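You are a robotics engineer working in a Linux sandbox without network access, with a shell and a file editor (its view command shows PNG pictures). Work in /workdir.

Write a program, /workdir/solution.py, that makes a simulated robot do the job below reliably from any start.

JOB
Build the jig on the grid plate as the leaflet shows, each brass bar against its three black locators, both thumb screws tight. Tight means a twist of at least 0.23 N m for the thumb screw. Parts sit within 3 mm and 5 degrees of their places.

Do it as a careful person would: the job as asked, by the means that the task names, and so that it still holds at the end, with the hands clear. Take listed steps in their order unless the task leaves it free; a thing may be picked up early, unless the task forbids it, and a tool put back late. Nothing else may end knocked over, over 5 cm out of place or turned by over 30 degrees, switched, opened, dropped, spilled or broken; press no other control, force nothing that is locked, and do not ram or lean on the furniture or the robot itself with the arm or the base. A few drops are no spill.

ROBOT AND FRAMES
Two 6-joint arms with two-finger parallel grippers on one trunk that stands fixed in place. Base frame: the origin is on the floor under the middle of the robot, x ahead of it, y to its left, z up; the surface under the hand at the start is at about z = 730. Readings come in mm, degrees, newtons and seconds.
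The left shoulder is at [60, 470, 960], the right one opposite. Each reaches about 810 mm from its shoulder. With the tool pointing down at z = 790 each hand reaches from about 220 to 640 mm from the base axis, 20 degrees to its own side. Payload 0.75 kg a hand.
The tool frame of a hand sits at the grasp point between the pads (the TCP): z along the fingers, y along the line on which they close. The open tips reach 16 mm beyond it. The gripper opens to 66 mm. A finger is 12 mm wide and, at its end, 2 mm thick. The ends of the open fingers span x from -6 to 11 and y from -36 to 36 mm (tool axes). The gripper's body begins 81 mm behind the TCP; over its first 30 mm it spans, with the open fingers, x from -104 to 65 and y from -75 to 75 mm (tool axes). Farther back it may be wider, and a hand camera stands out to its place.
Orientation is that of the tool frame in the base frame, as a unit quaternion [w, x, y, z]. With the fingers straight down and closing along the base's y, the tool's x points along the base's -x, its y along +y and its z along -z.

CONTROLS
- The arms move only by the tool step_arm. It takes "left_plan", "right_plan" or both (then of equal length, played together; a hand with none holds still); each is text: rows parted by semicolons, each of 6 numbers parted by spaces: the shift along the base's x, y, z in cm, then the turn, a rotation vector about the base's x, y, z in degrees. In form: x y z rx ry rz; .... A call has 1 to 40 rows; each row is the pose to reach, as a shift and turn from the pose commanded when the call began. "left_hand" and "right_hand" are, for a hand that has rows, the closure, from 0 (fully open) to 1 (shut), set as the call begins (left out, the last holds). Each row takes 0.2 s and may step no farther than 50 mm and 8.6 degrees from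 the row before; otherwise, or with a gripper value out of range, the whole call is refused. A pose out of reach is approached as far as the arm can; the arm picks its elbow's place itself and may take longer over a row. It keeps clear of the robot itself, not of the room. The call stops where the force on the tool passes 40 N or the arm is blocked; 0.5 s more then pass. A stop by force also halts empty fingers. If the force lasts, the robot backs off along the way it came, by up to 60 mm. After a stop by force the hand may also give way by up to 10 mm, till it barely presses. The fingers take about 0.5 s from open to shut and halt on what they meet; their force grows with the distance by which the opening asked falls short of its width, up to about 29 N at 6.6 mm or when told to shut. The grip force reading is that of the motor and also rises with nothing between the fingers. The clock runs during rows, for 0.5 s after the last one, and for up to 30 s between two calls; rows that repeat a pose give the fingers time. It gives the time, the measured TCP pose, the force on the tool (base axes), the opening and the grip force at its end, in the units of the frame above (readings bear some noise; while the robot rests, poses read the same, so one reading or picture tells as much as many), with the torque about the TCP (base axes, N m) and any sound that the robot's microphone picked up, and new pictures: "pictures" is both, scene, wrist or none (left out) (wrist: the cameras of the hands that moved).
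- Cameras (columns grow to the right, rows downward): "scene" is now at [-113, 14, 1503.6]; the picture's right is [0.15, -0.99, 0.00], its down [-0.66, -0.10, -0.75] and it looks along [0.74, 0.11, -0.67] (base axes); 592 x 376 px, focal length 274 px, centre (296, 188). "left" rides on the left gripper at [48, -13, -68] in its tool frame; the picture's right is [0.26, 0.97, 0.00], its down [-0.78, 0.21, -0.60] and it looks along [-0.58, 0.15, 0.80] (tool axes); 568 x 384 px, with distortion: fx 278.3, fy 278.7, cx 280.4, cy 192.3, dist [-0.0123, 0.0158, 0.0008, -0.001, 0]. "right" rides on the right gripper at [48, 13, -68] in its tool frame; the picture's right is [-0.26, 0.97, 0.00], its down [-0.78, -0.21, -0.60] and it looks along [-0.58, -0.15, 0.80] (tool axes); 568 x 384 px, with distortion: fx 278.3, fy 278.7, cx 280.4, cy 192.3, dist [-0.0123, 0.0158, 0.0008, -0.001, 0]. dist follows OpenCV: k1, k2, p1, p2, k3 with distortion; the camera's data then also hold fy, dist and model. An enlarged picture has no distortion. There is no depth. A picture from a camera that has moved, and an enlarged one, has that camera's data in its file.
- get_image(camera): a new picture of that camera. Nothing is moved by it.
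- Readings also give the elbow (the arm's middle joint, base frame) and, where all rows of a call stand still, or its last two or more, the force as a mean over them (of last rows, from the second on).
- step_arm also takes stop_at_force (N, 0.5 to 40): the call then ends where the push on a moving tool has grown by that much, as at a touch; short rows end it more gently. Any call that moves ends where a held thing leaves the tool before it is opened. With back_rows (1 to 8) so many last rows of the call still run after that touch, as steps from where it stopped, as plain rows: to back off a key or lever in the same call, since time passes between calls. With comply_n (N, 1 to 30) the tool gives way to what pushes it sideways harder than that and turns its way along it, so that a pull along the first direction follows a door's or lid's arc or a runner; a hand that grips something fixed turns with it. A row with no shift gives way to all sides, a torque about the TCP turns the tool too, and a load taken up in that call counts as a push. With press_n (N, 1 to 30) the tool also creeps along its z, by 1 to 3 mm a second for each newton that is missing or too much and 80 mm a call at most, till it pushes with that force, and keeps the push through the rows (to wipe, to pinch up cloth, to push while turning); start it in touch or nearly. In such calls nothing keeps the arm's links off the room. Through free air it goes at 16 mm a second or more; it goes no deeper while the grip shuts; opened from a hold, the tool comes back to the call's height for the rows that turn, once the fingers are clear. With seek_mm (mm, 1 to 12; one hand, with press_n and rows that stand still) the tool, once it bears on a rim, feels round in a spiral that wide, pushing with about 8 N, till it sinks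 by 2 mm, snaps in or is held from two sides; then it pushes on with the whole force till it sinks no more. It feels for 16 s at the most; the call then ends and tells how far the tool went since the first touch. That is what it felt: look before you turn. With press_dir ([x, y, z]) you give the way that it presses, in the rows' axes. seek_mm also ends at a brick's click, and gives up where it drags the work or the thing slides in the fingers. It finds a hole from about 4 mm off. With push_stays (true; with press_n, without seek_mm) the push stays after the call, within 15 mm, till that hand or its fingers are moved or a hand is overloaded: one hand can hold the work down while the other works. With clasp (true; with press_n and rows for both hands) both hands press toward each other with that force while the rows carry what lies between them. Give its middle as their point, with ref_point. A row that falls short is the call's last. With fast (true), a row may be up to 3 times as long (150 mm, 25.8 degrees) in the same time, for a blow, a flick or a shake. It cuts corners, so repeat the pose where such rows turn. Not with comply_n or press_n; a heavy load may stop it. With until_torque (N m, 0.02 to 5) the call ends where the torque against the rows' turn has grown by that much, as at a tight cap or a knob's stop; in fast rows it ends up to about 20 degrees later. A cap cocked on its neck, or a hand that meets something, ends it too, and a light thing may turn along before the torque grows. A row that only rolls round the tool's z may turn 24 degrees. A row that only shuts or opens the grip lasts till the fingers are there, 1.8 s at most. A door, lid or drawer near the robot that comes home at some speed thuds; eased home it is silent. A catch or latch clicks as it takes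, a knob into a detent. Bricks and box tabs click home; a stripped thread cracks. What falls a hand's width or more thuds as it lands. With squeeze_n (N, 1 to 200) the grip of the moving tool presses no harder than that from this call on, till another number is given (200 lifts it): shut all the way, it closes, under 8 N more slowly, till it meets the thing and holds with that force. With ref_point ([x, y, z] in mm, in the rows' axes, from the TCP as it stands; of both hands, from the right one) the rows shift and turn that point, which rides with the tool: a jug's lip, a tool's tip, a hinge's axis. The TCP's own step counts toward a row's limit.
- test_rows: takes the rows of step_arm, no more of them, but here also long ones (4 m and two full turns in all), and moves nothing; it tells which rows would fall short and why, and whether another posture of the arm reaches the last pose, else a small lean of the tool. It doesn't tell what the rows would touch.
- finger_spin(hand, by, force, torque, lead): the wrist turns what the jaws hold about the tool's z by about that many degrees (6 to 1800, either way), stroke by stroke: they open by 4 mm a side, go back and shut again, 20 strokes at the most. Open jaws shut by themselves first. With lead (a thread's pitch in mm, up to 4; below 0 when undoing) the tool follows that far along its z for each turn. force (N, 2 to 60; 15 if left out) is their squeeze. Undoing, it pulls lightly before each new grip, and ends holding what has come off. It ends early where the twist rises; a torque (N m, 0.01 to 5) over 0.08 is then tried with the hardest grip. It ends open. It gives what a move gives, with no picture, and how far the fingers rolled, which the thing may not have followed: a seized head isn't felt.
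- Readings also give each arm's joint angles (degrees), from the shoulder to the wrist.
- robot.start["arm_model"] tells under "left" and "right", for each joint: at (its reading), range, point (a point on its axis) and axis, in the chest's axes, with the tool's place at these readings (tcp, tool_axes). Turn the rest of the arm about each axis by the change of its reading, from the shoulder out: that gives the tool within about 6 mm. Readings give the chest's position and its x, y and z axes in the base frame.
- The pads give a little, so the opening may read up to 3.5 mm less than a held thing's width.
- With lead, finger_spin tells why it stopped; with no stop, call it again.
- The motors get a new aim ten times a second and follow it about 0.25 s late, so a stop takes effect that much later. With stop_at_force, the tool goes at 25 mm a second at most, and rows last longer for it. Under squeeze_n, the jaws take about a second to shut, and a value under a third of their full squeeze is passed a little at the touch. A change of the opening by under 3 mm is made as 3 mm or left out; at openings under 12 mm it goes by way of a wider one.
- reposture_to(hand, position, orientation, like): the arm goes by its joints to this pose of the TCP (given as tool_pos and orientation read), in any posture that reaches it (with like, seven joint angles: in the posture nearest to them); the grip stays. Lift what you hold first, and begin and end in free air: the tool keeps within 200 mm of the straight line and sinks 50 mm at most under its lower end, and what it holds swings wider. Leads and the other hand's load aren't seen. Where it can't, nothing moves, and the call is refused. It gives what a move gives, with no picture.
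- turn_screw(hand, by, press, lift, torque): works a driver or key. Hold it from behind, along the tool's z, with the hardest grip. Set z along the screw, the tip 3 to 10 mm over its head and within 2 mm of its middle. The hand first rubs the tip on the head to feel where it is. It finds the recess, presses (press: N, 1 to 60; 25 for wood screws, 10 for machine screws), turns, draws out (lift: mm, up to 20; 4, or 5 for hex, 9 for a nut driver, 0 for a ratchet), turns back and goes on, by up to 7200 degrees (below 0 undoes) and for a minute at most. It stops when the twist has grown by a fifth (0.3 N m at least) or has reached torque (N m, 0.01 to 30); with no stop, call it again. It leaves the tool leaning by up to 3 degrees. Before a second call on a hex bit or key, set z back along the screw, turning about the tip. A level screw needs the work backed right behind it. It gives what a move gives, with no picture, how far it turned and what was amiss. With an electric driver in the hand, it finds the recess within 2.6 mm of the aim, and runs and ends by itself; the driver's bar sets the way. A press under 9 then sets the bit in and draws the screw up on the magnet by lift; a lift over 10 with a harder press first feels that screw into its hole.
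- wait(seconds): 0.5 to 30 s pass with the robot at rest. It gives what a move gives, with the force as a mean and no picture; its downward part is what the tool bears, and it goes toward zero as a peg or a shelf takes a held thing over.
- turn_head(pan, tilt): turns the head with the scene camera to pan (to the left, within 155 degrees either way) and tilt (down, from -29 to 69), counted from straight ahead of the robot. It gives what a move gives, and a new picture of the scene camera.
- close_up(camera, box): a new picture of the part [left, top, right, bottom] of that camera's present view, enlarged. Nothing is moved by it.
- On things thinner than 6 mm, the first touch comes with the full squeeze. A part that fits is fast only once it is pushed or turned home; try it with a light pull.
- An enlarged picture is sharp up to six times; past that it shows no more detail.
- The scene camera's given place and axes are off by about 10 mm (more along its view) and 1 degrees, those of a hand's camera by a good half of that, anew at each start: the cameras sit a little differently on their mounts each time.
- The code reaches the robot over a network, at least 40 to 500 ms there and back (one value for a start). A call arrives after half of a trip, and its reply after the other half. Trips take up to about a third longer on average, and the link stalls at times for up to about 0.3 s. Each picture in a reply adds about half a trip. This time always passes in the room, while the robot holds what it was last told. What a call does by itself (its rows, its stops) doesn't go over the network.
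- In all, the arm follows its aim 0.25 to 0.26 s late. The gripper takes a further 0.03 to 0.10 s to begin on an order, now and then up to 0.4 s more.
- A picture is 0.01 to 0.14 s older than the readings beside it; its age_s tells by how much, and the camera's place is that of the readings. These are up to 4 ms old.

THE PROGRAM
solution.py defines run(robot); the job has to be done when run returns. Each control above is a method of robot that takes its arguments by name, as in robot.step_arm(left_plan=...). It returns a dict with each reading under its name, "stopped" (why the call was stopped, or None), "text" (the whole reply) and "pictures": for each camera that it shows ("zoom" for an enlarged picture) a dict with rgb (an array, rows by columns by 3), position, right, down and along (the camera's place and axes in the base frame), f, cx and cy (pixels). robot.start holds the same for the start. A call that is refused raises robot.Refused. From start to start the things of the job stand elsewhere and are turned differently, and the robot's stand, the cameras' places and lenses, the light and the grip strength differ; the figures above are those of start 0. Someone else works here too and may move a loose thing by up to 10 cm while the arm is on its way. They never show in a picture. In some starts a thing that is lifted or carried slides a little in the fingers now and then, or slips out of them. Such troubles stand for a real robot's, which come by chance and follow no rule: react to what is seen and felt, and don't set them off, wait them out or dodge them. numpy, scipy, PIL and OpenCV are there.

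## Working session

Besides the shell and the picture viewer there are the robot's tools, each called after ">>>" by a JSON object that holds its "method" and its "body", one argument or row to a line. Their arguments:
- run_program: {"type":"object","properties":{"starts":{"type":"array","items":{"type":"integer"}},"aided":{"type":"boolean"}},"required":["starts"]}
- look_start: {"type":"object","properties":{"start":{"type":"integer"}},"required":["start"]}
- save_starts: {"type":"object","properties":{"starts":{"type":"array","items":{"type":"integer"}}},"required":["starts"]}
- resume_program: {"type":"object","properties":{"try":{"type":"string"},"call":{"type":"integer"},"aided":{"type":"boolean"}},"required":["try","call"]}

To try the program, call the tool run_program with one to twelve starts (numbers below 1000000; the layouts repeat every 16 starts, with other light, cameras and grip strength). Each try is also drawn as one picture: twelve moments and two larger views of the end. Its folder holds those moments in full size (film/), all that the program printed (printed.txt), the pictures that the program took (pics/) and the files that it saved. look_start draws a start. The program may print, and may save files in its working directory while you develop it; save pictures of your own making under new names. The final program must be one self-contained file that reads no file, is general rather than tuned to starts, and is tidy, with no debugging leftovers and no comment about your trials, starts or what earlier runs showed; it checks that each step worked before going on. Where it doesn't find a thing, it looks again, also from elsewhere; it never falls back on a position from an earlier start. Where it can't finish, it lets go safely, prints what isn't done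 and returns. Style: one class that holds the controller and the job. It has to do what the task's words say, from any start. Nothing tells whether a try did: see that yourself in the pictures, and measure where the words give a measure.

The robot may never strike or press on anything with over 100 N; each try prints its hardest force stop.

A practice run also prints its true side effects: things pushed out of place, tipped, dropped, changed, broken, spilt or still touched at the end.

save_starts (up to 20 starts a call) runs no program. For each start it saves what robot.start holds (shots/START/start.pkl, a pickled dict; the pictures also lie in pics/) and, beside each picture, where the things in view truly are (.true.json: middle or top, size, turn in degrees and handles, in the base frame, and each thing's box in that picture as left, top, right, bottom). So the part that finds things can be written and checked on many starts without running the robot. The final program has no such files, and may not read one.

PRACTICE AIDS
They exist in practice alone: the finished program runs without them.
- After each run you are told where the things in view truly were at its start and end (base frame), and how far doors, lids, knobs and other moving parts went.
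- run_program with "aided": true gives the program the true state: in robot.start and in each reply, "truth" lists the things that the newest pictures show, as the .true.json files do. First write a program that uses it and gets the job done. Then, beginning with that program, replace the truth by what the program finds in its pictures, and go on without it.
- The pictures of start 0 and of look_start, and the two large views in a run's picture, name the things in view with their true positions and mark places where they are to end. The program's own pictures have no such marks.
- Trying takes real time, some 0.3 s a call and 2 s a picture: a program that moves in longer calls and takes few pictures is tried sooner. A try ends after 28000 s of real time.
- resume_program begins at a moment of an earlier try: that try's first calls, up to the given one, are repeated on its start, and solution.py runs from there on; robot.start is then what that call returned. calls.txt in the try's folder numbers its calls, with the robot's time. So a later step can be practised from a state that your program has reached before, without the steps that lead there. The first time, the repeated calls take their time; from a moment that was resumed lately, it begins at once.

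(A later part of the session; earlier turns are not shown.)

View /workdir/pics/a.png

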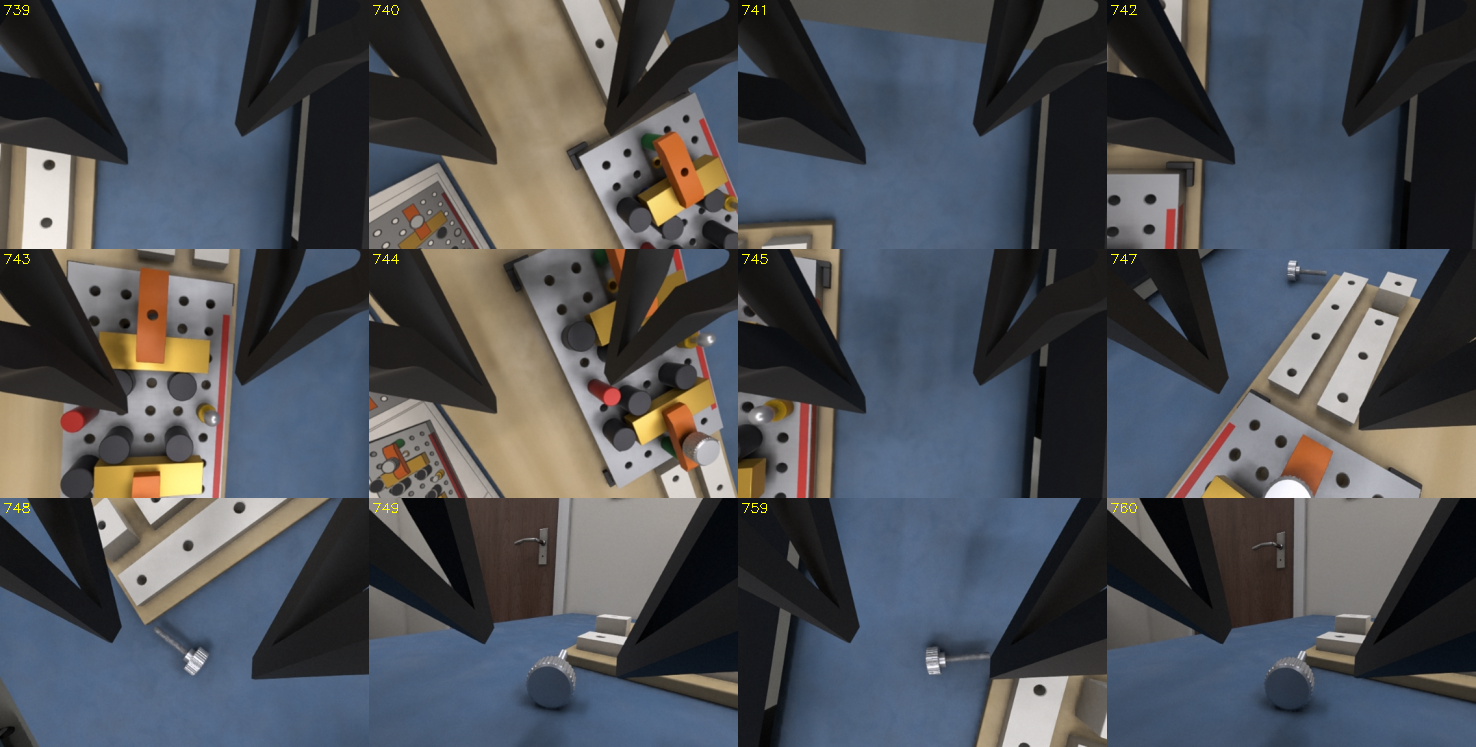

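```bash
cd /workdir; cmp solution.py versions/v3.py && echo same; wc solution.py; ls src dev versions; cat dev/build.sh
```

```text
same
  2000  13151 107445 solution.py
dev:
E.pkl
V5.pkl
__pycache__
a1
a2
b1
b2
build.sh
c1
c2
cal0.pkl
cal5.pkl
cal7.pkl
d.py
e.py
e1.py
fin.py
fit1.py
fit2.py
fr.py
fr2.py
fr3.py
geo.py
h.py
jig.py
kin.py
km.py
lg.sh
meas.py
mont.py
o1
o2
pl.py
plot.py
pm.py
scenes.pkl
scenes.py
show.py
sub.py
sv.py
t1.py
t10.py
t11.py
t12.py
t13.py
t14.py
t15.py
t16.py
t17.py
t18.py
t19.py
t2.py
t20.py
t21.py
t22.py
t23.py
t24.py
t3.py
t31.py
t33.py
t34.py
t35.py
t37.py
t38.py
t39.py
t4.py
t40.py
t41.py
t42.py
t43.py
t44.py
t45.py
t46.py
t47.py
t48.py
t49.py
t5.py
t50.py
t51.py
t52.py
t53.py
t54.py
t55.py
t56.py
t57.py
t58.py
t59.py
t6.py
t60.py
t6b.py
t7.py
t70.py
t71.py
t72.py
t73.py
t74.py
t75.py
t76.py
t77.py
t78.py
t79.py
t8.py
t80.py
t81.py
t9.py
top.py
vis0.py

src:
a_geometry.py
b_shapes.py
c_vision.py
d_finder.py
e_grips.py
f_job.py
m_control.py
n_plan.py
o_actions.py
q_main.py

versions:
v1.py
v2.py
v3.py
#!/bin/sh
cat /workdir/src/[a-z]_*.py > /workdir/dev/jig.py
```

```bash
cd /workdir; cat src/q_main.py; cat src/n_plan.py
```

```text
    # ------------------------------------------------------------ the job

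    def slots(self):
        return [slot for step in self.steps for slot in step]

    def is_booked(self, part):
        return any(slot.part is part for slot in self.slots())

    def loose_parts(self, kind):
        return [part for part in self.parts if part.kind is kind and not self.is_booked(part)]

    def park(self):
        for arm in self.arms:
            if abs(arm.q - self.PARK).max() > 8 * DEG:
                self.travel(arm, self.PARK)

    def slots_over(self, slot):
        """The filled slots of the same station that lie higher."""
        return [other for other in self.slots()
                if other.part and other.pose[2, 3] > slot.pose[2, 3] and other.pose[1, 3] * slot.pose[1, 3] > 0]

    def is_missing(self, slot, view):
        """Fits the slot's part to the view; says whether it ought to show there and doesn't. A peg is checked once."""
        part, view = slot.part, Record(**{**vars(view), "blockers": self.obstacles(slot.part)})
        if slot.confirmed or len(outline(view, part.kind.pieces, part.pose)[0]) < 15:
            return False
        start, spread = (part.pose, [1, 1, 1, 0.01, 0.01, 1]) if part.kind.is_round else (
            slot.pose, [9, 9, 0.3, 0.01, 0.01, 1])
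        pose, support = fit_shape(part.kind.drawn, start, view, lambda pose: twist_to(pose, start) / spread)
        if support < 0.4 or length(pose[:3, 3] - start[:3, 3]) > catchment(part.kind)[0]:
            return True
        if not part.kind.is_round:
            part.pose = pose
        slot.confirmed = part.kind.is_round and part.kind is not SCREW
        return False

    def survey(self):
        """With the scene camera, checks the parts that are in their slots and finds the others anew."""
        self.park()
        view = self.scene_view(np.transpose(mesh([-260, 230], [-560, 560], [TABLE_TOP, 20])))
        self.follow_plate(view)
        earlier, self.parts = self.parts, [slot.part for slot in self.slots() if slot.part]
        doubted = [slot for slot in self.slots() if slot.part and self.is_missing(slot, view)]
        self.parts = [slot.part for slot in self.slots() if slot.part and all(slot is not other for other in doubted)]
        view.blockers = [body for body in self.obstacles() if body is not self.deck]
        wanted = [(kind, kind.count - sum(part.kind is kind for part in self.parts)) for kind in KINDS]
        self.parts += find_parts(view, [entry for entry in wanted if entry[1]], self.parts, view.blockers, earlier)
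        for slot in doubted:
            empty = sum(other.kind is slot.kind and not other.part for other in self.slots())
            if len(self.loose_parts(slot.kind)) > empty:
                slot.part, slot.done, slot.failures = None, False, slot.failures + 1
            else:
                self.parts.append(slot.part)
        for part in self.parts:
            self.book(part)
        for slot in self.slots():
            if slot.part and not slot.kind.is_round:
                slot.done = lies_at(slot.part, slot.pose, *leeway(slot))

    def book(self, part):
        """Books the part into a slot if it sits there; a screw may still stand high."""
        for slot in self.slots():
            seat = shifted(slot.pose, np.clip(part.pose[2, 3] - slot.pose[2, 3], 0, 7 * (part.kind is SCREW)) * Z)
            if slot.kind is part.kind and not slot.part and lies_at(part, seat, *catchment(part.kind)):
                slot.part, slot.done = part, part.kind is not SCREW
                if part.kind.is_round:
                    part.pose = seat
        return self.is_booked(part)

    def choose_part(self, slot):
        """A loose part for the slot, first of all one that lies on the plate; a doubtful one gets a closer look."""
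        parts, side, bearing = self.loose_parts(slot.kind), np.sign(slot.pose[1, 3]), 2.4 * slot.failures
        if not parts:
            return self.seek(slot.kind, np.array([0, 350 * side, BOARD_TOP]), bearing)
        parts.sort(key=lambda part: np.inf if (abs(part.pose[:2, 3]) < [90, 150]).all() else part.pose[1, 3] * side)
        part = parts[-1 - slot.failures // 3 % len(parts)]
        if part.fill > 0.4 and part.support > 0.52 + (1 if part.kind.is_round else 0.12) * slot.failures:
            return part
        self.parts = [other for other in self.parts if other is not part]
        return self.seek(slot.kind, carry(part.pose, [part.kind.middle])[0], bearing)

    def fill(self, slot):
        """Brings a part into the slot, and tightens it if it is a screw."""
        self.strictness = 1.0 if slot.failures < 3 else 0.6
        if slot.part and not slot.kind.is_round:
            self.correct(slot)
        if not slot.part:
            part = self.choose_part(slot)
            try:
                if not (part.kind.is_round and self.book(part)):
                    self.bring(part, slot)
                    self.book(part)
            except Crowded:
                self.make_room(part)
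                raise
            if not slot.part:
                raise Failed("the %s does not sit in its place" % part.kind.name)
        if slot.kind is SCREW:
            if not self.tighten(slot):
                self.restart_screw(slot)
                raise Failed("the thumb screw did not draw in")
            slot.done = True

    def correct(self, slot):
        """Unclamps and nudges a long part that is a little off; where that doesn't help, it is to be laid anew."""
        print("the %s is a little off its place" % slot.kind.name)
        slot.failures += 1
        load = self.slots_over(slot)
        if slot.failures % 3 == 0 and not load:
            slot.part = None
            return
        for other in load:
            if other.kind is SCREW and other.part.pose[2, 3] < other.pose[2, 3] + 2:
                self.loosen(other)
        self.nudge(slot)

    def bring(self, part, slot):
        """Takes the part to the slot, turning it or handing it over by way of the table where need be."""
        finish = {BAR.name: self.lay_bar, STRAP.name: self.put_down, SCREW.name: self.start_screw}
        rests = {}
        for _ in range(6):
            plan = self.approach(part, slot, rests)
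            if part.kind.is_round and self.book(part):
                return
            self.grip(plan, part)
            if plan.goal is None:
                part.pose = plan.turned
                self.draw_nearer(plan.arm, part)
                self.withdraw(plan.arm, part, 66)
            else:
                self.lift(plan.arm, part)
                leave = finish.get(part.kind.name, self.seat_peg) if plan.goal is slot else self.put_down
                leave(plan.arm, plan.goal)
                part.stance, part.support = plan.goal.stance, 1.0
            if plan.goal is slot and part.kind is SCREW:
                return
            self.inspect(plan.arm, part)
            if plan.goal is slot:
                return
        raise Failed("the %s can't be turned the right way" % part.kind.name)

    def recover(self):
        """Empties both hands and takes them out of the way."""
        for arm in self.arms:
            for attempt in range(4):
                try:
                    if arm.held or abs(arm.q - self.PARK).max() > 8 * DEG:
                        self.clear(arm)
                        self.travel(arm, self.PARK)
                    break
                except MISHAPS as trouble:
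                    print("while clearing the hand:", trouble)

    def next_slot(self):
        """The leaflet's first step that is not done, and the slot in it to work on; None when all are done."""
        return next(((number, min((slot for slot in step if not slot.done), key=lambda slot: slot.failures // 2))
                     for number, step in enumerate(self.steps) if not all(slot.done for slot in step)), (None, None))

    def build(self):
        """Fills the slots in the leaflet's order, and looks at everything anew after each step and each mishap."""
        while True:
            self.survey()
            step, slot = self.next_slot()
            if slot is None:
                return
            if slot.failures >= 12:
                raise Failed("gave up on a %s" % slot.kind.name)
            try:
                while self.next_slot()[0] == step:
                    slot = self.next_slot()[1]
                    self.fill(slot)
            except MISHAPS as trouble:
                print(trouble)
                slot.failures += 1
                self.recover()

    def get_ready(self):
        """Clears the view, finds the plate and calibrates both arms on it."""
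        for arm in self.arms:
            self.swing(arm, [self.PARK])
        self.find_plate()
        for arm in self.arms:
            self.calibrate(arm)

    def do_job(self):
        """Builds the jig; where that can't be finished, lets go and prints what is left."""
        try:
            self.get_ready()
            self.build()
        except MISHAPS as trouble:
            print("stopped:", trouble)
            self.recover()
        for slot in self.slots():
            if not slot.done:
                print("not done: %s at (%.0f, %.0f) on the plate" % (slot.kind.name, *slot.pose[:2, 3]))


def run(robot):
    JigBuilder(robot).do_job()

    # ------------------------------------------------------------ planning

    def obstacles(self, *but):
        """Everything that the hand must keep clear of."""
        return [(FIXTURES, ORIGIN), self.deck] + [(part.kind.pieces, part.pose) for part in self.parts
                                                  if not any(part is other for other in but)]

    def reach_cost(self, arm, tools, hover, stay, slack=0.0):
        """How awkward these tool poses and the ones above them are; infinite where out of reach."""
        low, high = (self.joints_for(arm, shifted(tools, rise * Z)) for rise in (0, hover))
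        room = np.minimum(self.joint_room(arm, low), self.joint_room(arm, high))
        cost = 2.5 * ramp(room, 19 * DEG, 0) ** 2 + 4 * ramp(room, 5 * DEG, 0)
        cost += stay * ramp(abs(high - arm.q).max(-1), 0, 40 * DEG)
        if arm.barred:
            cost += 8 * ramp(abs(low[..., None, :3] - np.array(arm.barred)[:, :3]).max(-1).min(-1), 9 * DEG, 4 * DEG)
        return np.where((room > max(2 - slack, 0.7) * DEG) & (abs(high - low).max(-1) < 40 * DEG), cost, np.inf)

    def rate_holds(self, arm, kind, pose, holds, obstacles, stay=0.0, slack=0.0):
        """For each hold on a part in this pose: its cost, the best tool pose for it and the opening."""
        tools = pose @ spins(kind) @ holds[:, None]
        cost, opening = 12 * tools[..., 2, 1] ** 2, np.zeros(tools.shape[:2])
        cost[(tools[..., 2, 2] > 0.04 * slack - 0.4) | (cost > 4 + slack)] = np.inf
        if kind is SCREW:  # from a flat hand the camera sees neither its tip nor its lean
            cost += 12 * ramp(-tools[..., 2, 2], np.cos(46 * DEG), np.cos(56 * DEG))
        free = np.isfinite(cost)
        cost[free] += self.reach_cost(arm, tools[free], kind.hover, stay, slack)
        free = np.isfinite(cost)
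        if free.any():
            gap = distance(carry(tools[free], HAND_BODY), obstacles, 16.0).min(1)
            cost[free] += np.where(gap > 3 - slack, (1 - gap / 16) ** 2 * 4, np.inf)
            free = np.isfinite(cost)
        if free.any():
            width, plays = span(kind, holds[0]), np.array([18, 12, 7])
            gaps = [distance(carry(tools[free], finger_points(width + play)), obstacles, 5.0).min(1)
                    for play in (*plays, 0)]
            gaps = np.minimum(gaps[:-1], gaps[-1])
            costs = np.where(gaps > 0.3 - slack, (1 - gaps / 5) ** 2 * 3, np.inf) + np.array([[0], [0.3], [1.5]])
            cost[free] += costs.min(0)
            opening[free] = width + plays[costs.argmin(0)]
        best = np.arange(len(holds)), cost.argmin(1)
        return Record(cost=cost[best], tool=tools[best], opening=opening[best])

    def free_spots(self, part):
        """Places on the table before the board with room to put the part down, left, middle and right."""
        spots = np.transpose(mesh(np.arange(-230, -139, 15), np.arange(-390, 391, 15), [TABLE_TOP]))
        room = distance(spots + 6 * Z, [(FIXTURES[1:], ORIGIN)] + self.obstacles(part)[1:], 75.0)
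        return [spots[np.argmax(room - 0.1 * length(spots[:, :2] - [-160, y]))] for y in (-260, 0, 260)]

    def plan_move(self, part, goal, rests, stay=0.0, slack=0.0):
        """The first hold of the cheapest way to bring the part to the goal, putting it down between if need be.

        The places for that are rated once and kept in the dict rests.
        """
        kind, side, obstacles = part.kind, upper_side(part), self.obstacles(part)
        holds, weakness = grips(kind.name, side)

        def rated(place, stay, slack):
            place.rates = [self.rate_holds(arm, kind, place.pose, holds, obstacles, stay, slack) for arm in self.arms]
            return place

        places = [rated(Record(pose=part.pose), stay, slack), rated(goal, 0, slack)]
        if not any(np.isfinite(rate.cost).any() for rate in places[0].rates):
            return None
        for detour in (False, True):
            if detour:
                if side not in rests:
                    rests[side] = [rated(rest, 0, 1 if side else -0.8) for spot in self.free_spots(part)
                                   for rest in resting_poses(kind, spot, side)]
                places += [rest for rest in rests[side] if not lies_at(part, rest.pose, 30, 15 * DEG)]
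            costs = np.array([[rate.cost for rate in place.rates] for place in places])
            moves = (costs[:, None] + costs + weakness).reshape(len(places), len(places), -1)
            legs = moves.min(2) + [0, 0, *(3 + place.risk for place in places[2:])]
            onward = dijkstra(np.where(np.isfinite(legs), legs + 0.01, 0).T, indices=1)
            if side:
                onward[2:] = 0
            first = 1 + np.argmin((legs[0] + onward)[1:])
            total = legs[0, first] + onward[first]
            if total < (np.inf if detour else 9 + stay):
                which, hold = divmod(moves[0, first].argmin(), len(holds))
                rate = places[0].rates[which]
                return Record(arm=self.arms[which], cost=total, tool=rate.tool[hold], opening=rate.opening[hold],
                              goal=places[first])
        return None

    def plan_turn(self, part, stay=0.0, slack=0.0):
        """A hold askew to a long part that lies out of reach: shutting the jaws turns it to where it can be taken."""
        if part.kind.is_round:
            return None
        kind, obstacles, plans = part.kind, self.obstacles(part), []
        holds, weakness = grips(kind.name, upper_side(part))
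        places = carry(holds, [PINCH])[:, 0, 0].round()
        angles = np.outer([-1, 1], [15, 25, 33, 40, 45, 50, 55]).ravel() * DEG
        for angle, place in zip(*mesh(angles, np.intersect1d(places, [-32, -24, -12, 0, 12, 24, 32]))):
            about = frame(origin=kind.middle + place * X)
            turned = nudged(part.pose @ about, np.r_[0, 0, 0, angle * Z]) @ inverse(about)
            central, pivot = abs(places) == abs(place), (part.pose @ about)[:3, 3]
            crowded = ramp(distance(carry(turned, kind.skin) + 3 * Z, obstacles).min(), 2, -10)
            overrun = ramp(abs(place) + 40 * abs(np.sin(angle)) - kind.skin[:, 0].max(), -8, 8)
            for arm in self.arms:
                rate = self.rate_holds(arm, kind, turned, holds[central], obstacles, stay, slack)
                fingers = carry(rate.tool, finger_points(66))
                gap = distance(fingers, obstacles, 6.0).min(1)
                straddle = distance(fingers, [(kind.pieces, part.pose)], 6.0).min(1)
                cost = rate.cost + weakness[central] + 8 * crowded + 4 * overrun + 3 * ramp(straddle, 6, 0) ** 2
                cost[(gap < 0.3) | (straddle < 1.5) | (length(carry(rate.tool, [PINCH])[:, 0] - pivot) > 20)] = np.inf
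                plans.append(Record(arm=arm, cost=cost.min(), tool=rate.tool[cost.argmin()], opening=66, goal=None,
                                    turned=turned))
        plan = min(plans, key=lambda plan: plan.cost)
        return plan if np.isfinite(plan.cost) else None

    def plan_drag(self, part):
        """A pose of the shut jaws on top of a long part that lies too far out, by which to drag it nearer."""
        tops = carry(part.pose, part.kind.skin)
        tops = tops[tops[:, 2] > tops[:, 2].max() - 1]
        middle, plans = tops.mean(0), []
        index, tilts = mesh(range(len(tops)), np.arange(20, 56, 5) * DEG)
        spots = 0.6 * tops[index] + 0.4 * middle - 2 * Z
        for arm in self.arms:
            tools = pointing(spots, heading(middle - arm.mount[:3, 3]), tilts) @ frame(origin=-FINGERTIP)
            gaps = distance(carry(tools, np.vstack([HAND_BODY, finger_points(0)])), self.obstacles(part)).min(1)
            cost = self.reach_cost(arm, tools, 22, 0, 3) + length(spots - middle) / 5 + np.where(gaps > 2, 0, np.inf)
            plans.append(Record(arm=arm, cost=cost.min(), tool=tools[cost.argmin()], opening=0, goal=None,
                                turned=part.pose))
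        plan = min(plans, key=lambda plan: plan.cost)
        if part.kind.is_round or not np.isfinite(plan.cost) or length((middle - plan.arm.mount[:3, 3])[:2]) < 650:
            raise Crowded("no hand can take the %s" % part.kind.name)
        return plan

    def plan_nudge(self, slot):
        """A hold, anywhere along the long part in this slot, by which to slide it; the tool's pose is the last one."""
        kind = slot.kind
        tilt, place = mesh(np.arange(10, 56, 5) * DEG, np.linspace(-1, 1, 19) * (kind.skin[:, 0].max() - 4))
        holds = pointing(np.outer(place, X) + (kind.high - 1) * Z, 0, tilt) @ frame(origin=-PINCH)
        for slack in (0, 1.5, 3):
            rates = [self.rate_holds(arm, kind, slot.pose, holds, self.obstacles(slot.part), 0, slack)
                     for arm in self.arms]
            costs = np.array([rate.cost + (place / 30) ** 2 for rate in rates])
            which, hold = divmod(costs.argmin(), len(holds))
            if np.isfinite(costs[which, hold]):
                return self.arms[which], rates[which].tool[hold], rates[which].opening[hold]
        raise Failed("no hand can shift the %s" % kind.name)

    def vantage(self, spot, bearing):
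        """An arm and a posture in which its camera looks down on the spot, a little from that bearing."""
        azimuths, tilts = mesh(np.arange(0, 360, 15) * DEG, np.arange(-48, 49, 8) * DEG)
        tools = pointing(spot, azimuths, tilts) @ frame(origin=(42, 0, -125))
        gaps = distance(carry(tools, np.vstack([HAND_BODY, finger_points(66)])), self.obstacles()).min(1)
        costs = [8 * length(unit((tools @ arm.lens)[:, :3, 3] - spot) - spin(2, bearing) @ spin(1, 15 * DEG) @ Z)
                 + self.reach_cost(arm, tools, 0, 1) + np.where(gaps > 20, 0, np.inf) for arm in self.arms]
        which, best = divmod(np.argmin(costs), len(tools))
        if not np.isfinite(costs[which][best]):
            return None, None
        return self.arms[which], self.joints_for(self.arms[which], tools[best])

    def clear_way(self, arm, goal, rises):
        """The lowest way to a posture that keeps the hand and its load clear, and a pace for it."""
        points = np.vstack([HAND_BODY, finger_points(arm.opening)]
                           + ([carry(arm.held.in_hand, arm.held.kind.skin)] if arm.held else []))
        obstacles, ways = self.obstacles(arm.held), []
        for rise, tuck in zip(*mesh(rises, [0, 12])):
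            lift = np.array([0, -rise - tuck, 1.5 * tuck, 0, 0, 0]) * DEG
            way = [np.minimum(q + lift, JOINT_HIGH) for q in (arm.q, goal)] * bool(rise) + [goal]
            tools = self.tool_at(arm, np.vstack([np.linspace(a, b, 14) for a, b in zip([arm.q] + way, way)]))
            gaps = distance(carry(tools, points), obstacles).min(1)
            ends = np.minimum(*(gaps[k] + 0.15 * length(tools[:, :3, 3] - tools[k, :3, 3]) for k in (0, -1)))
            ways.append(((gaps - np.minimum(ends - 3, 22)).min(), way))
            if ways[-1][0] >= 0:
                return way, 0.6 if arm.held else 1.0
        return max(ways, key=itemgetter(0))[1], 0.6

    def travel(self, arm, goal, **options):
        """Goes to a posture with the other arm out of the way; after a stop, once more, higher and slower."""
        for other in self.arms:
            if other is not arm and abs(other.q - self.PARK).max() > 8 * DEG:
                self.travel(other, self.PARK)
        try:
            self.swing(arm, *self.clear_way(arm, goal, [0, 4, 8, 13, 20]), **options)
        except Blocked as trouble:
            print(trouble)
            self.swing(arm, self.clear_way(arm, goal, [8, 13, 20])[0], 0.4, **options)
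```

```bash
cd /workdir; cat src/o_actions.py
```

```text
    # ------------------------------------------------------------ handling

    def settle(self, arm, goal, within, point=PINCH, tries=4):
        """Corrects till a point that rides with the tool is over its place; says whether it got there."""
        for left in range(tries, -1, -1):
            miss = carry(self.tool(arm), [point])[0] - carry(goal, [point])[0]
            if length(miss * [1, 1, 0.5]) < within:
                return True
            if left:
                self.follow(arm, [self.joints_for(arm, goal)], hold=2)
        return False

    def set_jaws(self, arm, opening, rows=5, **options):
        return self.send(arm, [arm.aim] * rows, opening, **options)

    def look_at(self, arm, part, view):
        """Finds the part anew in a hand camera's view."""
        supports = self.obstacles(part)
        view.blockers = view.blockers + supports
        middle = carry(part.pose, [part.kind.middle])[0]
        coarse = weigh_colours(crop(view, middle, part.kind.radius + 45), {piece.colour for piece in part.kind.pieces})
        for slot in self.slots():
            if slot.kind is part.kind and slot.part and slot.part is not part:
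                take_out(slot.part, coarse)
        return locate(part.kind, view, coarse, project(coarse, middle).round(), supports, 20, [part])[0]

    def look_in_hand(self, arm, view):
        """Fits the held part to the view; returns how well it is borne out."""
        part, tool = arm.held, self.tool(arm)
        along = 2 if part.kind.is_round else 0
        expected = part.in_hand
        ray = unit(carry(tool @ expected, [part.kind.middle])[0] - view.pose[:3, 3])
        view.blockers = view.blockers + self.obstacles(part)

        def prior(pose):
            local = inverse(tool) @ pose
            middle = carry(local, [part.kind.middle])[0]
            drift = twist_to(pose, start) / ([5] * 3 + [10 * DEG] * 3)
            deeper = carry(pose - start, [part.kind.middle])[0] @ ray
            return np.r_[middle[1] / 0.7, local[1, along] / (2 * DEG), drift, deeper / 2]

        best, usual = (0.0, tool @ expected), len(outline(view, part.kind.drawn, tool @ expected)[0])
        for number, (drop, pivot) in enumerate(self.SLIPS):
            start = shifted(tool @ frame(spin(1, pivot * DEG), PINCH) @ frame(origin=-PINCH) @ expected, -drop * Z)
            for reaches in ((14, 9, 6, 4, 3, 2), (5, 4, 3, 2)):
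                pose, support = fit_shape(part.kind.drawn, start, view, prior, reaches)
                support *= min(len(outline(view, part.kind.drawn, pose)[0]) / (usual + 1), 1) ** 0.5
                best = max(best, (support - min(abs(drop) / 100 + abs(pivot) / 200, 0.1), pose), key=itemgetter(0))
            if best[0] > (0.72 if number < 5 else 0.5):
                break
        part.in_hand = inverse(tool) @ best[1]
        return best[0]

    def inspect(self, arm, part):
        """Corrects the part's pose by the newest picture of the hand's camera."""
        seen = self.look_at(arm, part, self.hand_view(arm))
        if seen.support < (0.35 * self.strictness if seen.fill > 0.15 else 0.6):
            raise Failed("the %s is not where it was" % part.kind.name)
        vars(part).update(vars(seen))

    def seek(self, kind, near, bearing):
        """Searches the work area with the hands' cameras for one more part of this kind, starting near a point."""
        spots = np.transpose(mesh([-190, -30, 120], np.arange(-480, 481, 160), [BOARD_TOP]))
        spots, hunches = [near, *spots[np.argsort(length(spots - near))]], 4
        while spots:
            spot = spots.pop(0)
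            arm, posture = self.vantage(spot, bearing)
            if arm:
                self.travel(arm, posture, hold=2, opening=66, pictures="wrist")
                view = self.hand_view(arm)
                view.blockers += self.obstacles()
                for part in find_parts(view, [(kind, 1)], self.parts, self.obstacles()):
                    part = self.look_at(arm, part, self.hand_view(arm))
                    middle = carry(part.pose, [kind.middle])[0]
                    if length(middle - spot) > 55 and hunches:
                        spots, hunches = [middle, *spots], hunches - 1
                    elif part.fill > 0.25 and part.support > 0.42 * self.strictness:
                        self.parts.append(part)
                        return part
        raise Failed("no loose %s is seen" % kind.name)

    def grips_as(self, arm, part):
        hold = inverse(part.in_hand) if part is arm.held else inverse(part.pose) @ self.tool(arm)
        return -4.5 < arm.opening - span(part.kind, hold) < 1.5

    def check_held(self, arm):
        """Makes sure, by the newest reading and picture, that the part is in the hand, and how it sits."""
        if not self.grips_as(arm, arm.held) or self.look_in_hand(arm, self.hand_view(arm)) < 0.3 * self.strictness:
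            raise Failed("the %s is not held well" % arm.held.kind.name)

    def stand_off(self, arm, tool, part):
        """A clear pose over the tool's from which the hand's camera has the whole part in view."""
        backs, rises = mesh(np.array([1, 0.5, 0]) * part.kind.radius, [30, 45, 65])
        poses = shifted(tool, np.outer(rises, Z) - np.outer(backs, (tool @ arm.lens)[:3, 2]))
        gaps = distance(carry(poses, np.vstack([HAND_BODY, finger_points(66)])), self.obstacles()).min(1)
        room = self.joint_room(arm, self.joints_for(arm, poses)) / DEG
        return poses[np.argmax(np.minimum(gaps, 12) + 3 * np.minimum(room, 4) + backs / 25 - rises / 20)]

    def approach(self, part, slot, rests):
        """Brings a hand to where it sees the part, and plans its hold from there."""
        last = None
        for _ in range(5):
            stay = 4 * (last is not None)
            for slack in (0, 1.5, 3.5):
                plan = self.plan_move(part, slot, rests, stay, slack) or self.plan_turn(part, stay, slack)
                if plan:
                    break
            else:
                plan = self.plan_drag(part)
            arm = plan.arm
            posture = self.joints_for(arm, self.stand_off(arm, plan.tool, part))
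            if arm is last and abs(posture - arm.q).max() < 20 * DEG:
                return plan
            self.travel(arm, posture, hold=2, opening=min(plan.opening + 14, 66), pictures="wrist")
            self.inspect(arm, part)
            last = arm
        raise Failed("the %s is not seen clearly" % part.kind.name)

    def grip(self, plan, part):
        """Lowers the open fingers round the part and shuts them, or the shut fingers onto it."""
        arm, above = plan.arm, shifted(plan.tool, 22 * Z)
        level = shifted(plan.tool, max(self.tool(arm)[2, 3] - plan.tool[2, 3] - 10, 23) * Z)
        self.glide(arm, level, above, hold=2, opening=plan.opening)
        self.settle(arm, above, 1.5)
        self.glide(arm, plan.tool, pace=0.25, hold=2)
        if plan.opening:
            if not self.settle(arm, plan.tool, 1.3, tries=2) and length((plan.tool - self.tool(arm))[:3, 3]) > 4:
                raise Failed("the fingers did not get round the %s" % part.kind.name)
            self.set_jaws(arm, 0)

    def draw_nearer(self, arm, part):
        """Slides a part that is in the jaws, or under the shut jaws, toward the shoulder as far as there is room."""
        tool, moves = self.tool(arm), np.outer(np.arange(0, 41, 5), unit((arm.mount - part.pose)[:3, 3] * [1, 1, 0]))
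        points = np.vstack([carry(part.pose, part.kind.skin), carry(tool, np.vstack([HAND_BODY, finger_points(66)]))])
        gaps = distance(points + 7 * Z + moves[:, None], self.obstacles(part)).min(1)
        move = moves[np.cumprod(gaps > min(gaps[0], 7) - 1).sum() - 1]
        if arm.opening < 3:
            tool = shifted(tool, -14 * Z)
            self.glide(arm, tool, hold=2, learn=False)
        elif not self.grips_as(arm, part):
            return
        self.glide(arm, shifted(tool, move + Z), pace=0.25, hold=1, learn=arm.opening > 3)
        part.pose = shifted(part.pose, move)

    def lift(self, arm, part):
        """Takes up the gripped part and makes sure that it came along."""
        if not self.grips_as(arm, part):
            raise Failed("the fingers missed the %s" % part.kind.name)
        arm.held, part.in_hand = part, inverse(self.tool(arm)) @ part.pose
        self.glide(arm, shifted(self.tool(arm), part.kind.hover * Z), hold=2, pictures="wrist")
        self.check_held(arm)

    def hold_for(self, arm, goal, stay=0.0):
        """The tool pose and the opening with which to leave the held part at the goal."""
        part = arm.held
        holds, obstacles = inverse(part.in_hand)[None], self.obstacles(part)
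        for slack in (2.5, 4.5):
            rate = self.rate_holds(arm, part.kind, goal.pose, holds, obstacles, stay, slack)
            if np.isfinite(rate.cost[0]):
                return rate.tool[0], rate.opening[0]
        raise Failed("the %s can't be put down as it is held" % part.kind.name)

    def hover_over(self, arm, goal, look=True):
        """Brings the held part over the goal and looks at both; returns what hold_for gives then."""
        above = shifted(self.hold_for(arm, goal)[0], arm.held.kind.hover * Z)
        self.travel(arm, self.joints_for(arm, above), hold=2, pictures="wrist")
        if look:
            self.add_sighting(arm, self.hand_view(arm))
            self.check_held(arm)
        return self.hold_for(arm, goal, stay=4)

    def held_pose(self, arm):
        return self.tool(arm) @ arm.held.in_hand

    def release(self, arm, opening, back=0):
        arm.held.pose, part, arm.held = self.held_pose(arm), arm.held, None
        self.withdraw(arm, part, opening, back)

    def withdraw(self, arm, part, opening, back=0):
        """Opens the jaws, draws the hand back by so much, lifts it off the part and takes a picture of that."""
        self.set_jaws(arm, opening, rows=3)
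        if back:
            self.glide(arm, self.tool(arm) @ frame(origin=-back * Z))
        tool = self.tool(arm)
        away = self.stand_off(arm, tool, part)
        self.glide(arm, shifted(tool, max(away[2, 3] - tool[2, 3] - 10, 23) * Z), away, hold=2, pictures="wrist")

    def enter(self, arm, pose, mouth):
        """Lowers the held part, turned as in that pose, till its tip is in the hole with that mouth.

        It feels for the hole mostly along the camera's ray, which is the way in which the picture tells least,
        and returns how far from its expected place it found it.
        """
        part = arm.held
        inward = unit((arm.mount[:3, 3] - mouth) * [1, 1, 0])
        ray = unit((mouth - (self.tool(arm) @ arm.lens)[:3, 3]) * [1, 1, 0])
        tip = part.kind.foot * Z
        for attempt, (along, across) in enumerate(self.PROBES):
            offset = along * ray + across * np.cross(Z, ray)
            tool = frame(pose[:3, :3], mouth + 0.7 * inward + offset - pose[:3, :3] @ tip) @ inverse(part.in_hand)
            self.glide(arm, shifted(tool, 3 * Z), hold=2, **({"pictures": "wrist"} if attempt % 2 else {}))
            if attempt % 2:
                self.add_sighting(arm, self.hand_view(arm))
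                self.check_held(arm)
            self.settle(arm, shifted(tool, 3 * Z), 0.7, carry(part.in_hand, [tip])[0])
            self.glide(arm, shifted(tool, -7 * Z), pace=0.2, hold=2, learn=False)
            if carry(self.held_pose(arm), [tip])[0, 2] < mouth[2] - 2:
                return offset
        raise Failed("the %s did not find its hole" % part.kind.name)

    def push_down(self, arm, tool, pushes, level):
        """Aims ever deeper under the tool pose till the held part is down to the level; returns what is missing."""
        for push in pushes:
            self.glide(arm, shifted(tool, -push * Z), pace=0.2, hold=2, learn=False)
            if self.held_pose(arm)[2, 3] < level:
                break
        return self.held_pose(arm)[2, 3] - level

    def seat_peg(self, arm, slot):
        """Puts the pin of the held part into the slot's hole and pushes it home."""
        tool, opening = self.hover_over(arm, slot)
        self.enter(arm, tool @ arm.held.in_hand, slot.pose[:3, 3])
        self.push_down(arm, tool, (3, 8, 14), 1.0)
        self.glide(arm, tool, hold=1, learn=False)
        part = arm.held
        self.release(arm, opening)
        part.pose = slot.pose

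    def lay_bar(self, arm, slot):
        """Sets the bar on its pads clear of the locators and slides it against them."""
        tool, opening = self.hover_over(arm, slot)
        clear = shifted(tool, [-8, 6 * np.sign(slot.pose[1, 3]), 1])
        self.glide(arm, shifted(clear, 20 * Z), hold=2)
        self.settle(arm, shifted(clear, 20 * Z), 1.5)
        if self.push_down(arm, clear, (0, 4, 8), slot.pose[2, 3] + 2.5) > 4:
            raise Failed("the brass bar does not get down to its pads")
        self.press_home(arm, tool, slot)
        self.release(arm, opening)

    def press_home(self, arm, tool, slot):
        """Slides the gripped bar to this tool pose and on, till the arm feels the locators."""
        toward, pushes = np.array([1, -np.sign(slot.pose[1, 3]), 0]), []
        for beyond in (-2, 1, 3, 4.5, 6):
            try:
                self.glide(arm, shifted(tool, beyond * toward - Z), pace=0.2, hold=1, learn=False)
            except Blocked:
                return
            pushes.append(-unit(toward) @ self.reply[arm.name + "_contact_force"])
            if pushes[-1] > pushes[0] + 11 and beyond > 1:
                return

    def nudge(self, slot):
        """Grips a long part that lies a little off its slot and slides it there."""
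        part, axis = slot.part, slot.pose[:3, 0]
        arm, goal, opening = self.plan_nudge(slot)
        start = shifted(goal, (part.pose - slot.pose)[:3, 3])
        self.travel(arm, self.joints_for(arm, shifted(start, 40 * Z)), opening=opening)
        self.grip(Record(arm=arm, tool=start, opening=opening), part)
        if not self.grips_as(arm, part):
            raise Failed("the fingers missed the %s" % part.kind.name)
        goal = shifted(goal, axis * (axis @ twist_to(self.tool(arm), start)[:3]))
        if part.kind is BAR:
            self.press_home(arm, goal, slot)
        else:
            self.glide(arm, shifted(goal, Z), pace=0.2, hold=2)
            self.settle(arm, shifted(goal, Z), 0.6)
        part.pose, slot.done = slot.pose, True
        self.withdraw(arm, part, opening)

    def put_down(self, arm, goal, look=True):
        """Lowers the held part onto the goal and lets go."""
        tool, opening = self.hover_over(arm, goal, look)
        self.glide(arm, shifted(tool, 3 * Z), hold=2)
        self.settle(arm, shifted(tool, 3 * Z), 0.7)
        self.glide(arm, shifted(tool, -1.5 * Z), pace=0.1, hold=2, learn=False)
        self.release(arm, opening, back=30 * (goal.stance == "falling"))

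    def start_screw(self, arm, slot):
        """Puts the screw through the strap's hole and stands it in the mouth of the thread."""
        strap = min((part for part in self.parts if part.kind is STRAP),
                    key=lambda part: length(part.pose[:3, 3] - slot.pose[:3, 3]))
        _, opening = self.hover_over(arm, slot)
        view = self.hand_view(arm)
        if in_picture(view, project(view, strap.pose[:3, 3]), 25):
            self.inspect(arm, strap)
        for _ in range(3):
            upright = self.hold_for(arm, slot, stay=4)[0] @ arm.held.in_hand
            offset = self.enter(arm, upright, carry(strap.pose, [STRAP.high * Z])[0])
            tool, axis = shifted(self.hold_for(arm, slot, stay=4)[0], offset), arm.held.in_hand[:3, 2]
            self.set_jaws(arm, 0, rows=1, pictures="wrist")
            self.check_held(arm)
            if axis @ arm.held.in_hand[:3, 2] > np.cos(5 * DEG):
                break
        else:
            raise Failed("the thumb screw gives way in the fingers")
        self.glide(arm, shifted(tool, 10 * Z), pace=0.25, hold=2)
        self.settle(arm, shifted(tool, 10 * Z), 0.7)
        if self.push_down(arm, tool, (-1, 2), slot.pose[2, 3] + 7) > 2:
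            raise Failed("the thumb screw does not go through the strap")
        self.release(arm, opening)

    def stroke_arc(self, arm, slot):
        """Tool poses round the screw's head when it is down, clockwise, as far as the arm can turn it."""
        head, arcs = carry(slot.pose, [SCREW.middle])[0] + 2 * Z, []
        azimuths = heading(head - arm.mount[:3, 3]) + np.arange(90, -91, -5) * DEG
        for tilt in np.arange(12, 55, 4) * DEG:
            tools = pointing(head, azimuths, tilt) @ frame(origin=-PINCH)
            free = self.joint_room(arm, self.joints_for(arm, shifted(tools, 5 * Z))) > 6 * DEG
            free &= distance(carry(tools, HAND_BODY), self.obstacles()).min(1) > 8
            arcs += [tools[run][free[run]] for run in np.split(np.arange(len(free)), np.flatnonzero(~free))]
        return max(arcs, key=len)

    def head_offset(self, arm, slot):
        """By the newest picture, how far the head of the screw in this slot is from its final place."""
        start = frame(origin=(*slot.pose[:2, 3], slot.part.pose[2, 3]))
        pose, support = fit_shape([SCREW.drawn[0], *SCREW.drawn[-2:]], start, self.hand_view(arm),
                                  lambda pose: twist_to(pose, start) / [0.5, 0.5, 3, 0.01, 0.01, 0.01])
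        if support < 0.3 * self.strictness:
            slot.part = None
            raise Failed("the thumb screw is not seen in its place")
        slot.part.pose = pose
        return pose[:3, 3] - slot.pose[:3, 3]

    def stroke(self, arm, tools, opening, **options):
        """Sets the jaws and swings the hand through the poses; returns the clockwise twist that it then feels."""
        self.swing(arm, self.joints_for(arm, tools), wait=3, opening=opening, **options)
        return self.reply[arm.name + "_ft_torque"][2]

    def straddle(self, slot):
        """Swings open jaws round the screw's head to the end of their arc; returns arm, arc and the idle twist."""
        arm, arc = max(((arm, self.stroke_arc(arm, slot)) for arm in self.arms), key=lambda pair: len(pair[1]))
        if len(arc) < 8:
            raise Failed("no hand can turn the thumb screw")
        rest = shifted(arc[len(arc) // 2:], (slot.part.pose[2, 3] - slot.pose[2, 3]) * Z)
        self.travel(arm, self.joints_for(arm, shifted(rest[0], 35 * Z)), opening=46)
        self.glide(arm, rest[0])
        return arm, arc, self.stroke(arm, rest, 46)

    def loosen(self, slot):
        """Turns the screw back by one stroke."""
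        arm, arc, _ = self.straddle(slot)
        slot.done = False
        self.stroke(arm, arc[::-1], 0, learn=False)
        self.withdraw(arm, slot.part, 46)

    def tighten(self, slot):
        """Turns the screw in, stroke by stroke, till two strokes have felt it tight; says whether it drew in."""
        arm, arc, *idle = self.straddle(slot)
        offset, two_turns = (slot.part.pose[2, 3] - slot.pose[2, 3]) * Z, 144 // len(arc) + 1
        twists, heights = [], []
        while np.sum(twists - np.median(idle) >= 1.2 * TIGHT) < 2:
            self.stroke(arm, shifted(arc[::-1], offset), 46, hold=2, pictures="wrist")
            offset = self.head_offset(arm, slot)
            heights.append(offset[2])
            if len(heights) > two_turns and heights[-1 - two_turns] - heights[-1] < 0.6:
                break
            offset[:2] *= offset[2] < 3
            self.settle(arm, shifted(arc[0], offset), 1.5, tries=2)
            twist = self.stroke(arm, shifted(arc, offset - (3 if offset[2] > 3 else 1) * Z), 0, learn=False)
            if not self.grips_as(arm, slot.part):
                raise Failed("the fingers missed the thumb screw")
            (idle if offset[2] > 2.5 else twists).append(twist)
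        self.withdraw(arm, slot.part, 46)
        if heights[-1] < 2 and max(twists, default=0) - np.median(idle) < TIGHT:
            raise Failed("the thumb screw is not tight")
        return heights[-1] < 2

    def restart_screw(self, slot):
        """Lifts a screw that has not caught its thread and stands it in the hole anew."""
        part = slot.part
        if part.pose[2, 3] > slot.pose[2, 3] + 3.3:
            plan = self.approach(part, slot, {})
            slot.part = None
            self.grip(plan, part)
            self.lift(plan.arm, part)
            self.start_screw(plan.arm, slot)

    def set_aside(self, arm):
        """Puts the held part down on the table, as steadily as the hold allows."""
        part, places = arm.held, []
        for spot in self.free_spots(part):
            places += resting_poses(part.kind, spot, int(span(part.kind, inverse(part.in_hand)) < part.kind.width))
            for tilt in (0, 25):
                turn = (pointing(spot, heading(spot - arm.mount[:3, 3]), tilt * DEG) @ part.in_hand)[:3, :3]
                places.append(Record(pose=touching(part.kind, turn, spot + 4 * Z), stance="askew", risk=12))
        holds, obstacles = inverse(part.in_hand)[None], self.obstacles(part)
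        self.put_down(arm, min(places, key=lambda place: place.risk + self.rate_holds(
            arm, part.kind, place.pose, holds, obstacles, 1, 2.5).cost[0]), look=False)

    def make_room(self, part):
        """Sets aside the loose part that lies nearest to this one, if it is close."""
        others = [other for other in self.parts if other is not part and not self.is_booked(other)]
        gaps = [distance(carry(other.pose, other.kind.skin), [(part.kind.pieces, part.pose)]).min() for other in others]
        if min(gaps, default=np.inf) < 25:
            other = others[np.argmin(gaps)]
            plan = self.approach(other, Record(pose=other.pose), {})
            self.grip(plan, other)
            self.lift(plan.arm, other)
            self.set_aside(plan.arm)

    def clear(self, arm):
        """Gets the hand away from the work and empty, whatever it was doing."""
        if arm.held and arm.opening < 4:
            arm.held = None
        if not arm.held and arm.opening > 4:
            self.set_jaws(arm, min(arm.opening + 8, 66), rows=3)
        rise = (arm.held.kind.hover if arm.held else 45) * (self.tool(arm)[2, 3] < 90)
        if rise:
            self.glide(arm, shifted(self.tool(arm), rise * Z), hold=1)
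        if arm.held:
            self.set_aside(arm)
```

```bash
cd /workdir; cat src/e_grips.py; tail -60 runs/043_start2005/printed.txt; ls runs/043_start2005
```

```text
# ---------------------------------------------------------------- holds

PINCH = np.array([3, 0, 9.0])
FINGERTIP = np.array([8, 0, 16.0])


def spins(kind):
    """The turns about its own z that leave a part looking the same."""
    return frame(spin(2, np.arange(0, 360, 10 if kind.is_round else 180) * DEG))


def upper_side(part):
    """By how many quarter turns a long part is rolled over."""
    return 0 if part.kind.is_round else round(np.arccos(np.clip(part.pose[2, 2], -1, 1)) / (90 * DEG))


def span(kind, hold):
    """How wide the part is between the jaws."""
    return kind.width if kind.is_round or abs(hold[2, 1]) < 0.7 else kind.high


@cache
def grips(name, side=0):
    """Poses of the tool in the frame of a part, with the PINCH point in it, and how poorly each holds."""
    kind = next(kind for kind in KINDS if kind.name == name)
    if kind.is_round:
        tilts = np.r_[np.arange(-170, -60, 10), np.arange(-60, 60, 5), np.arange(60, 181, 10)] * DEG
        tilt, place, back = mesh(tilts, np.arange(kind.high, kind.low - 1, -max(2, kind.high / 8)), [0, 2.5])
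        tilt, place, back = (values[(back == 0) | (abs(np.sin(tilt)) > 0.5)] for values in (tilt, place, back))
        poses = pointing(np.outer(place, Z), 0, tilt) @ frame(origin=-PINCH - np.outer(back, Z))
        face = np.outer(np.arange(kind.low + 0.25, kind.high - 1, 0.5), Z)
        enough, cost = 26, 2.0 * (tilt < 0) * (tilt > -70 * DEG) + ((place - kind.middle[2]) / 20) ** 2 + 0.3 * back
    else:
        upright, top = frame(spin(0, -side * 90 * DEG), kind.middle), (kind.width if side == 1 else kind.high) / 2
        tilt, place, height = mesh(np.arange(-55, 56, 5) * DEG, np.arange(-32, 33, 4), top - np.arange(0, 7, 2))
        poses = upright @ pointing(np.outer(place, X) + np.outer(height, Z), 0, tilt) @ frame(origin=-PINCH)
        face = carry(upright, np.transpose(mesh(np.arange(-35, 36), [0], np.arange(0.5 - top, top))))
        enough, cost = 130, (place / (9 if kind is BAR else 20)) ** 2 + 1.0 * (tilt < 0)
    x, _, z = np.moveaxis(carry(inverse(poses), face), -1, 0)
    on_pad = (z < 16) & (z > -4) & (abs(x - 3) < 5 + 0.2 * (16 - z))
    share = np.minimum(on_pad.sum(1) / enough, 1)
    usable = (share > 0.4) & (cost < 9)
    return poses[usable], (cost + 6 * (1 - share) ** 2)[usable]


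def lies_at(part, pose, within, angle):
    """Whether the part has that pose, or one that looks the same."""
    turn = pose[:3, :3].T @ part.pose[:3, :3]
    upright = turn[2, 2] > np.cos(angle)
    aligned = part.kind.is_round or abs(turn[0, 0]) > np.cos(angle)
    return upright and aligned and length(part.pose[:3, 3] - pose[:3, 3]) < within


def touching(kind, turn, spot):
    """The pose of a part, so turned, with its middle over the spot and its lowest point level with it."""
    return frame(turn, spot - turn @ kind.middle - ((kind.skin - kind.middle) @ turn[2]).min() * Z)


def resting_poses(kind, spot, side=0):
    """Ways to put a part down at a spot, each with the risk that it doesn't stay so.

    A long part that is rolled over is left leaning on an edge, from where it falls the right way up.
    """
    if kind.is_round:
        lean, stance = spin(1, (77 if kind is SCREW else 90) * DEG), "askew"
    else:
        lean, stance = [(np.eye(3), "level"), (spin(0, 52 * DEG), "falling"), (spin(1, 76 * DEG), "falling")][side]
    turns = [(spin(2, yaw) @ lean, stance, 1.0) for yaw in np.arange(0, 180 if stance == "level" else 360, 30) * DEG]
    if kind.is_round and kind is not SCREW:
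        turns.append((np.eye(3), "level", 1.5))
    return [Record(pose=touching(kind, turn, spot), stance=stance, risk=risk) for turn, stance, risk in turns]

the thumb screw is not where it was
the thumb screw is not where it was
the thumb screw is not where it was
the thumb screw is not where it was
the thumb screw is not where it was
the thumb screw is not where it was
the thumb screw is not where it was
the thumb screw is not where it was
the thumb screw is not where it was
the thumb screw is not where it was
the thumb screw is not where it was
the thumb screw is not where it was
stopped: gave up on a thumb screw
not done: thumb screw at (0, -90) on the plate
calls.txt
film
film.png
pics
printed.txt
solution.py
```

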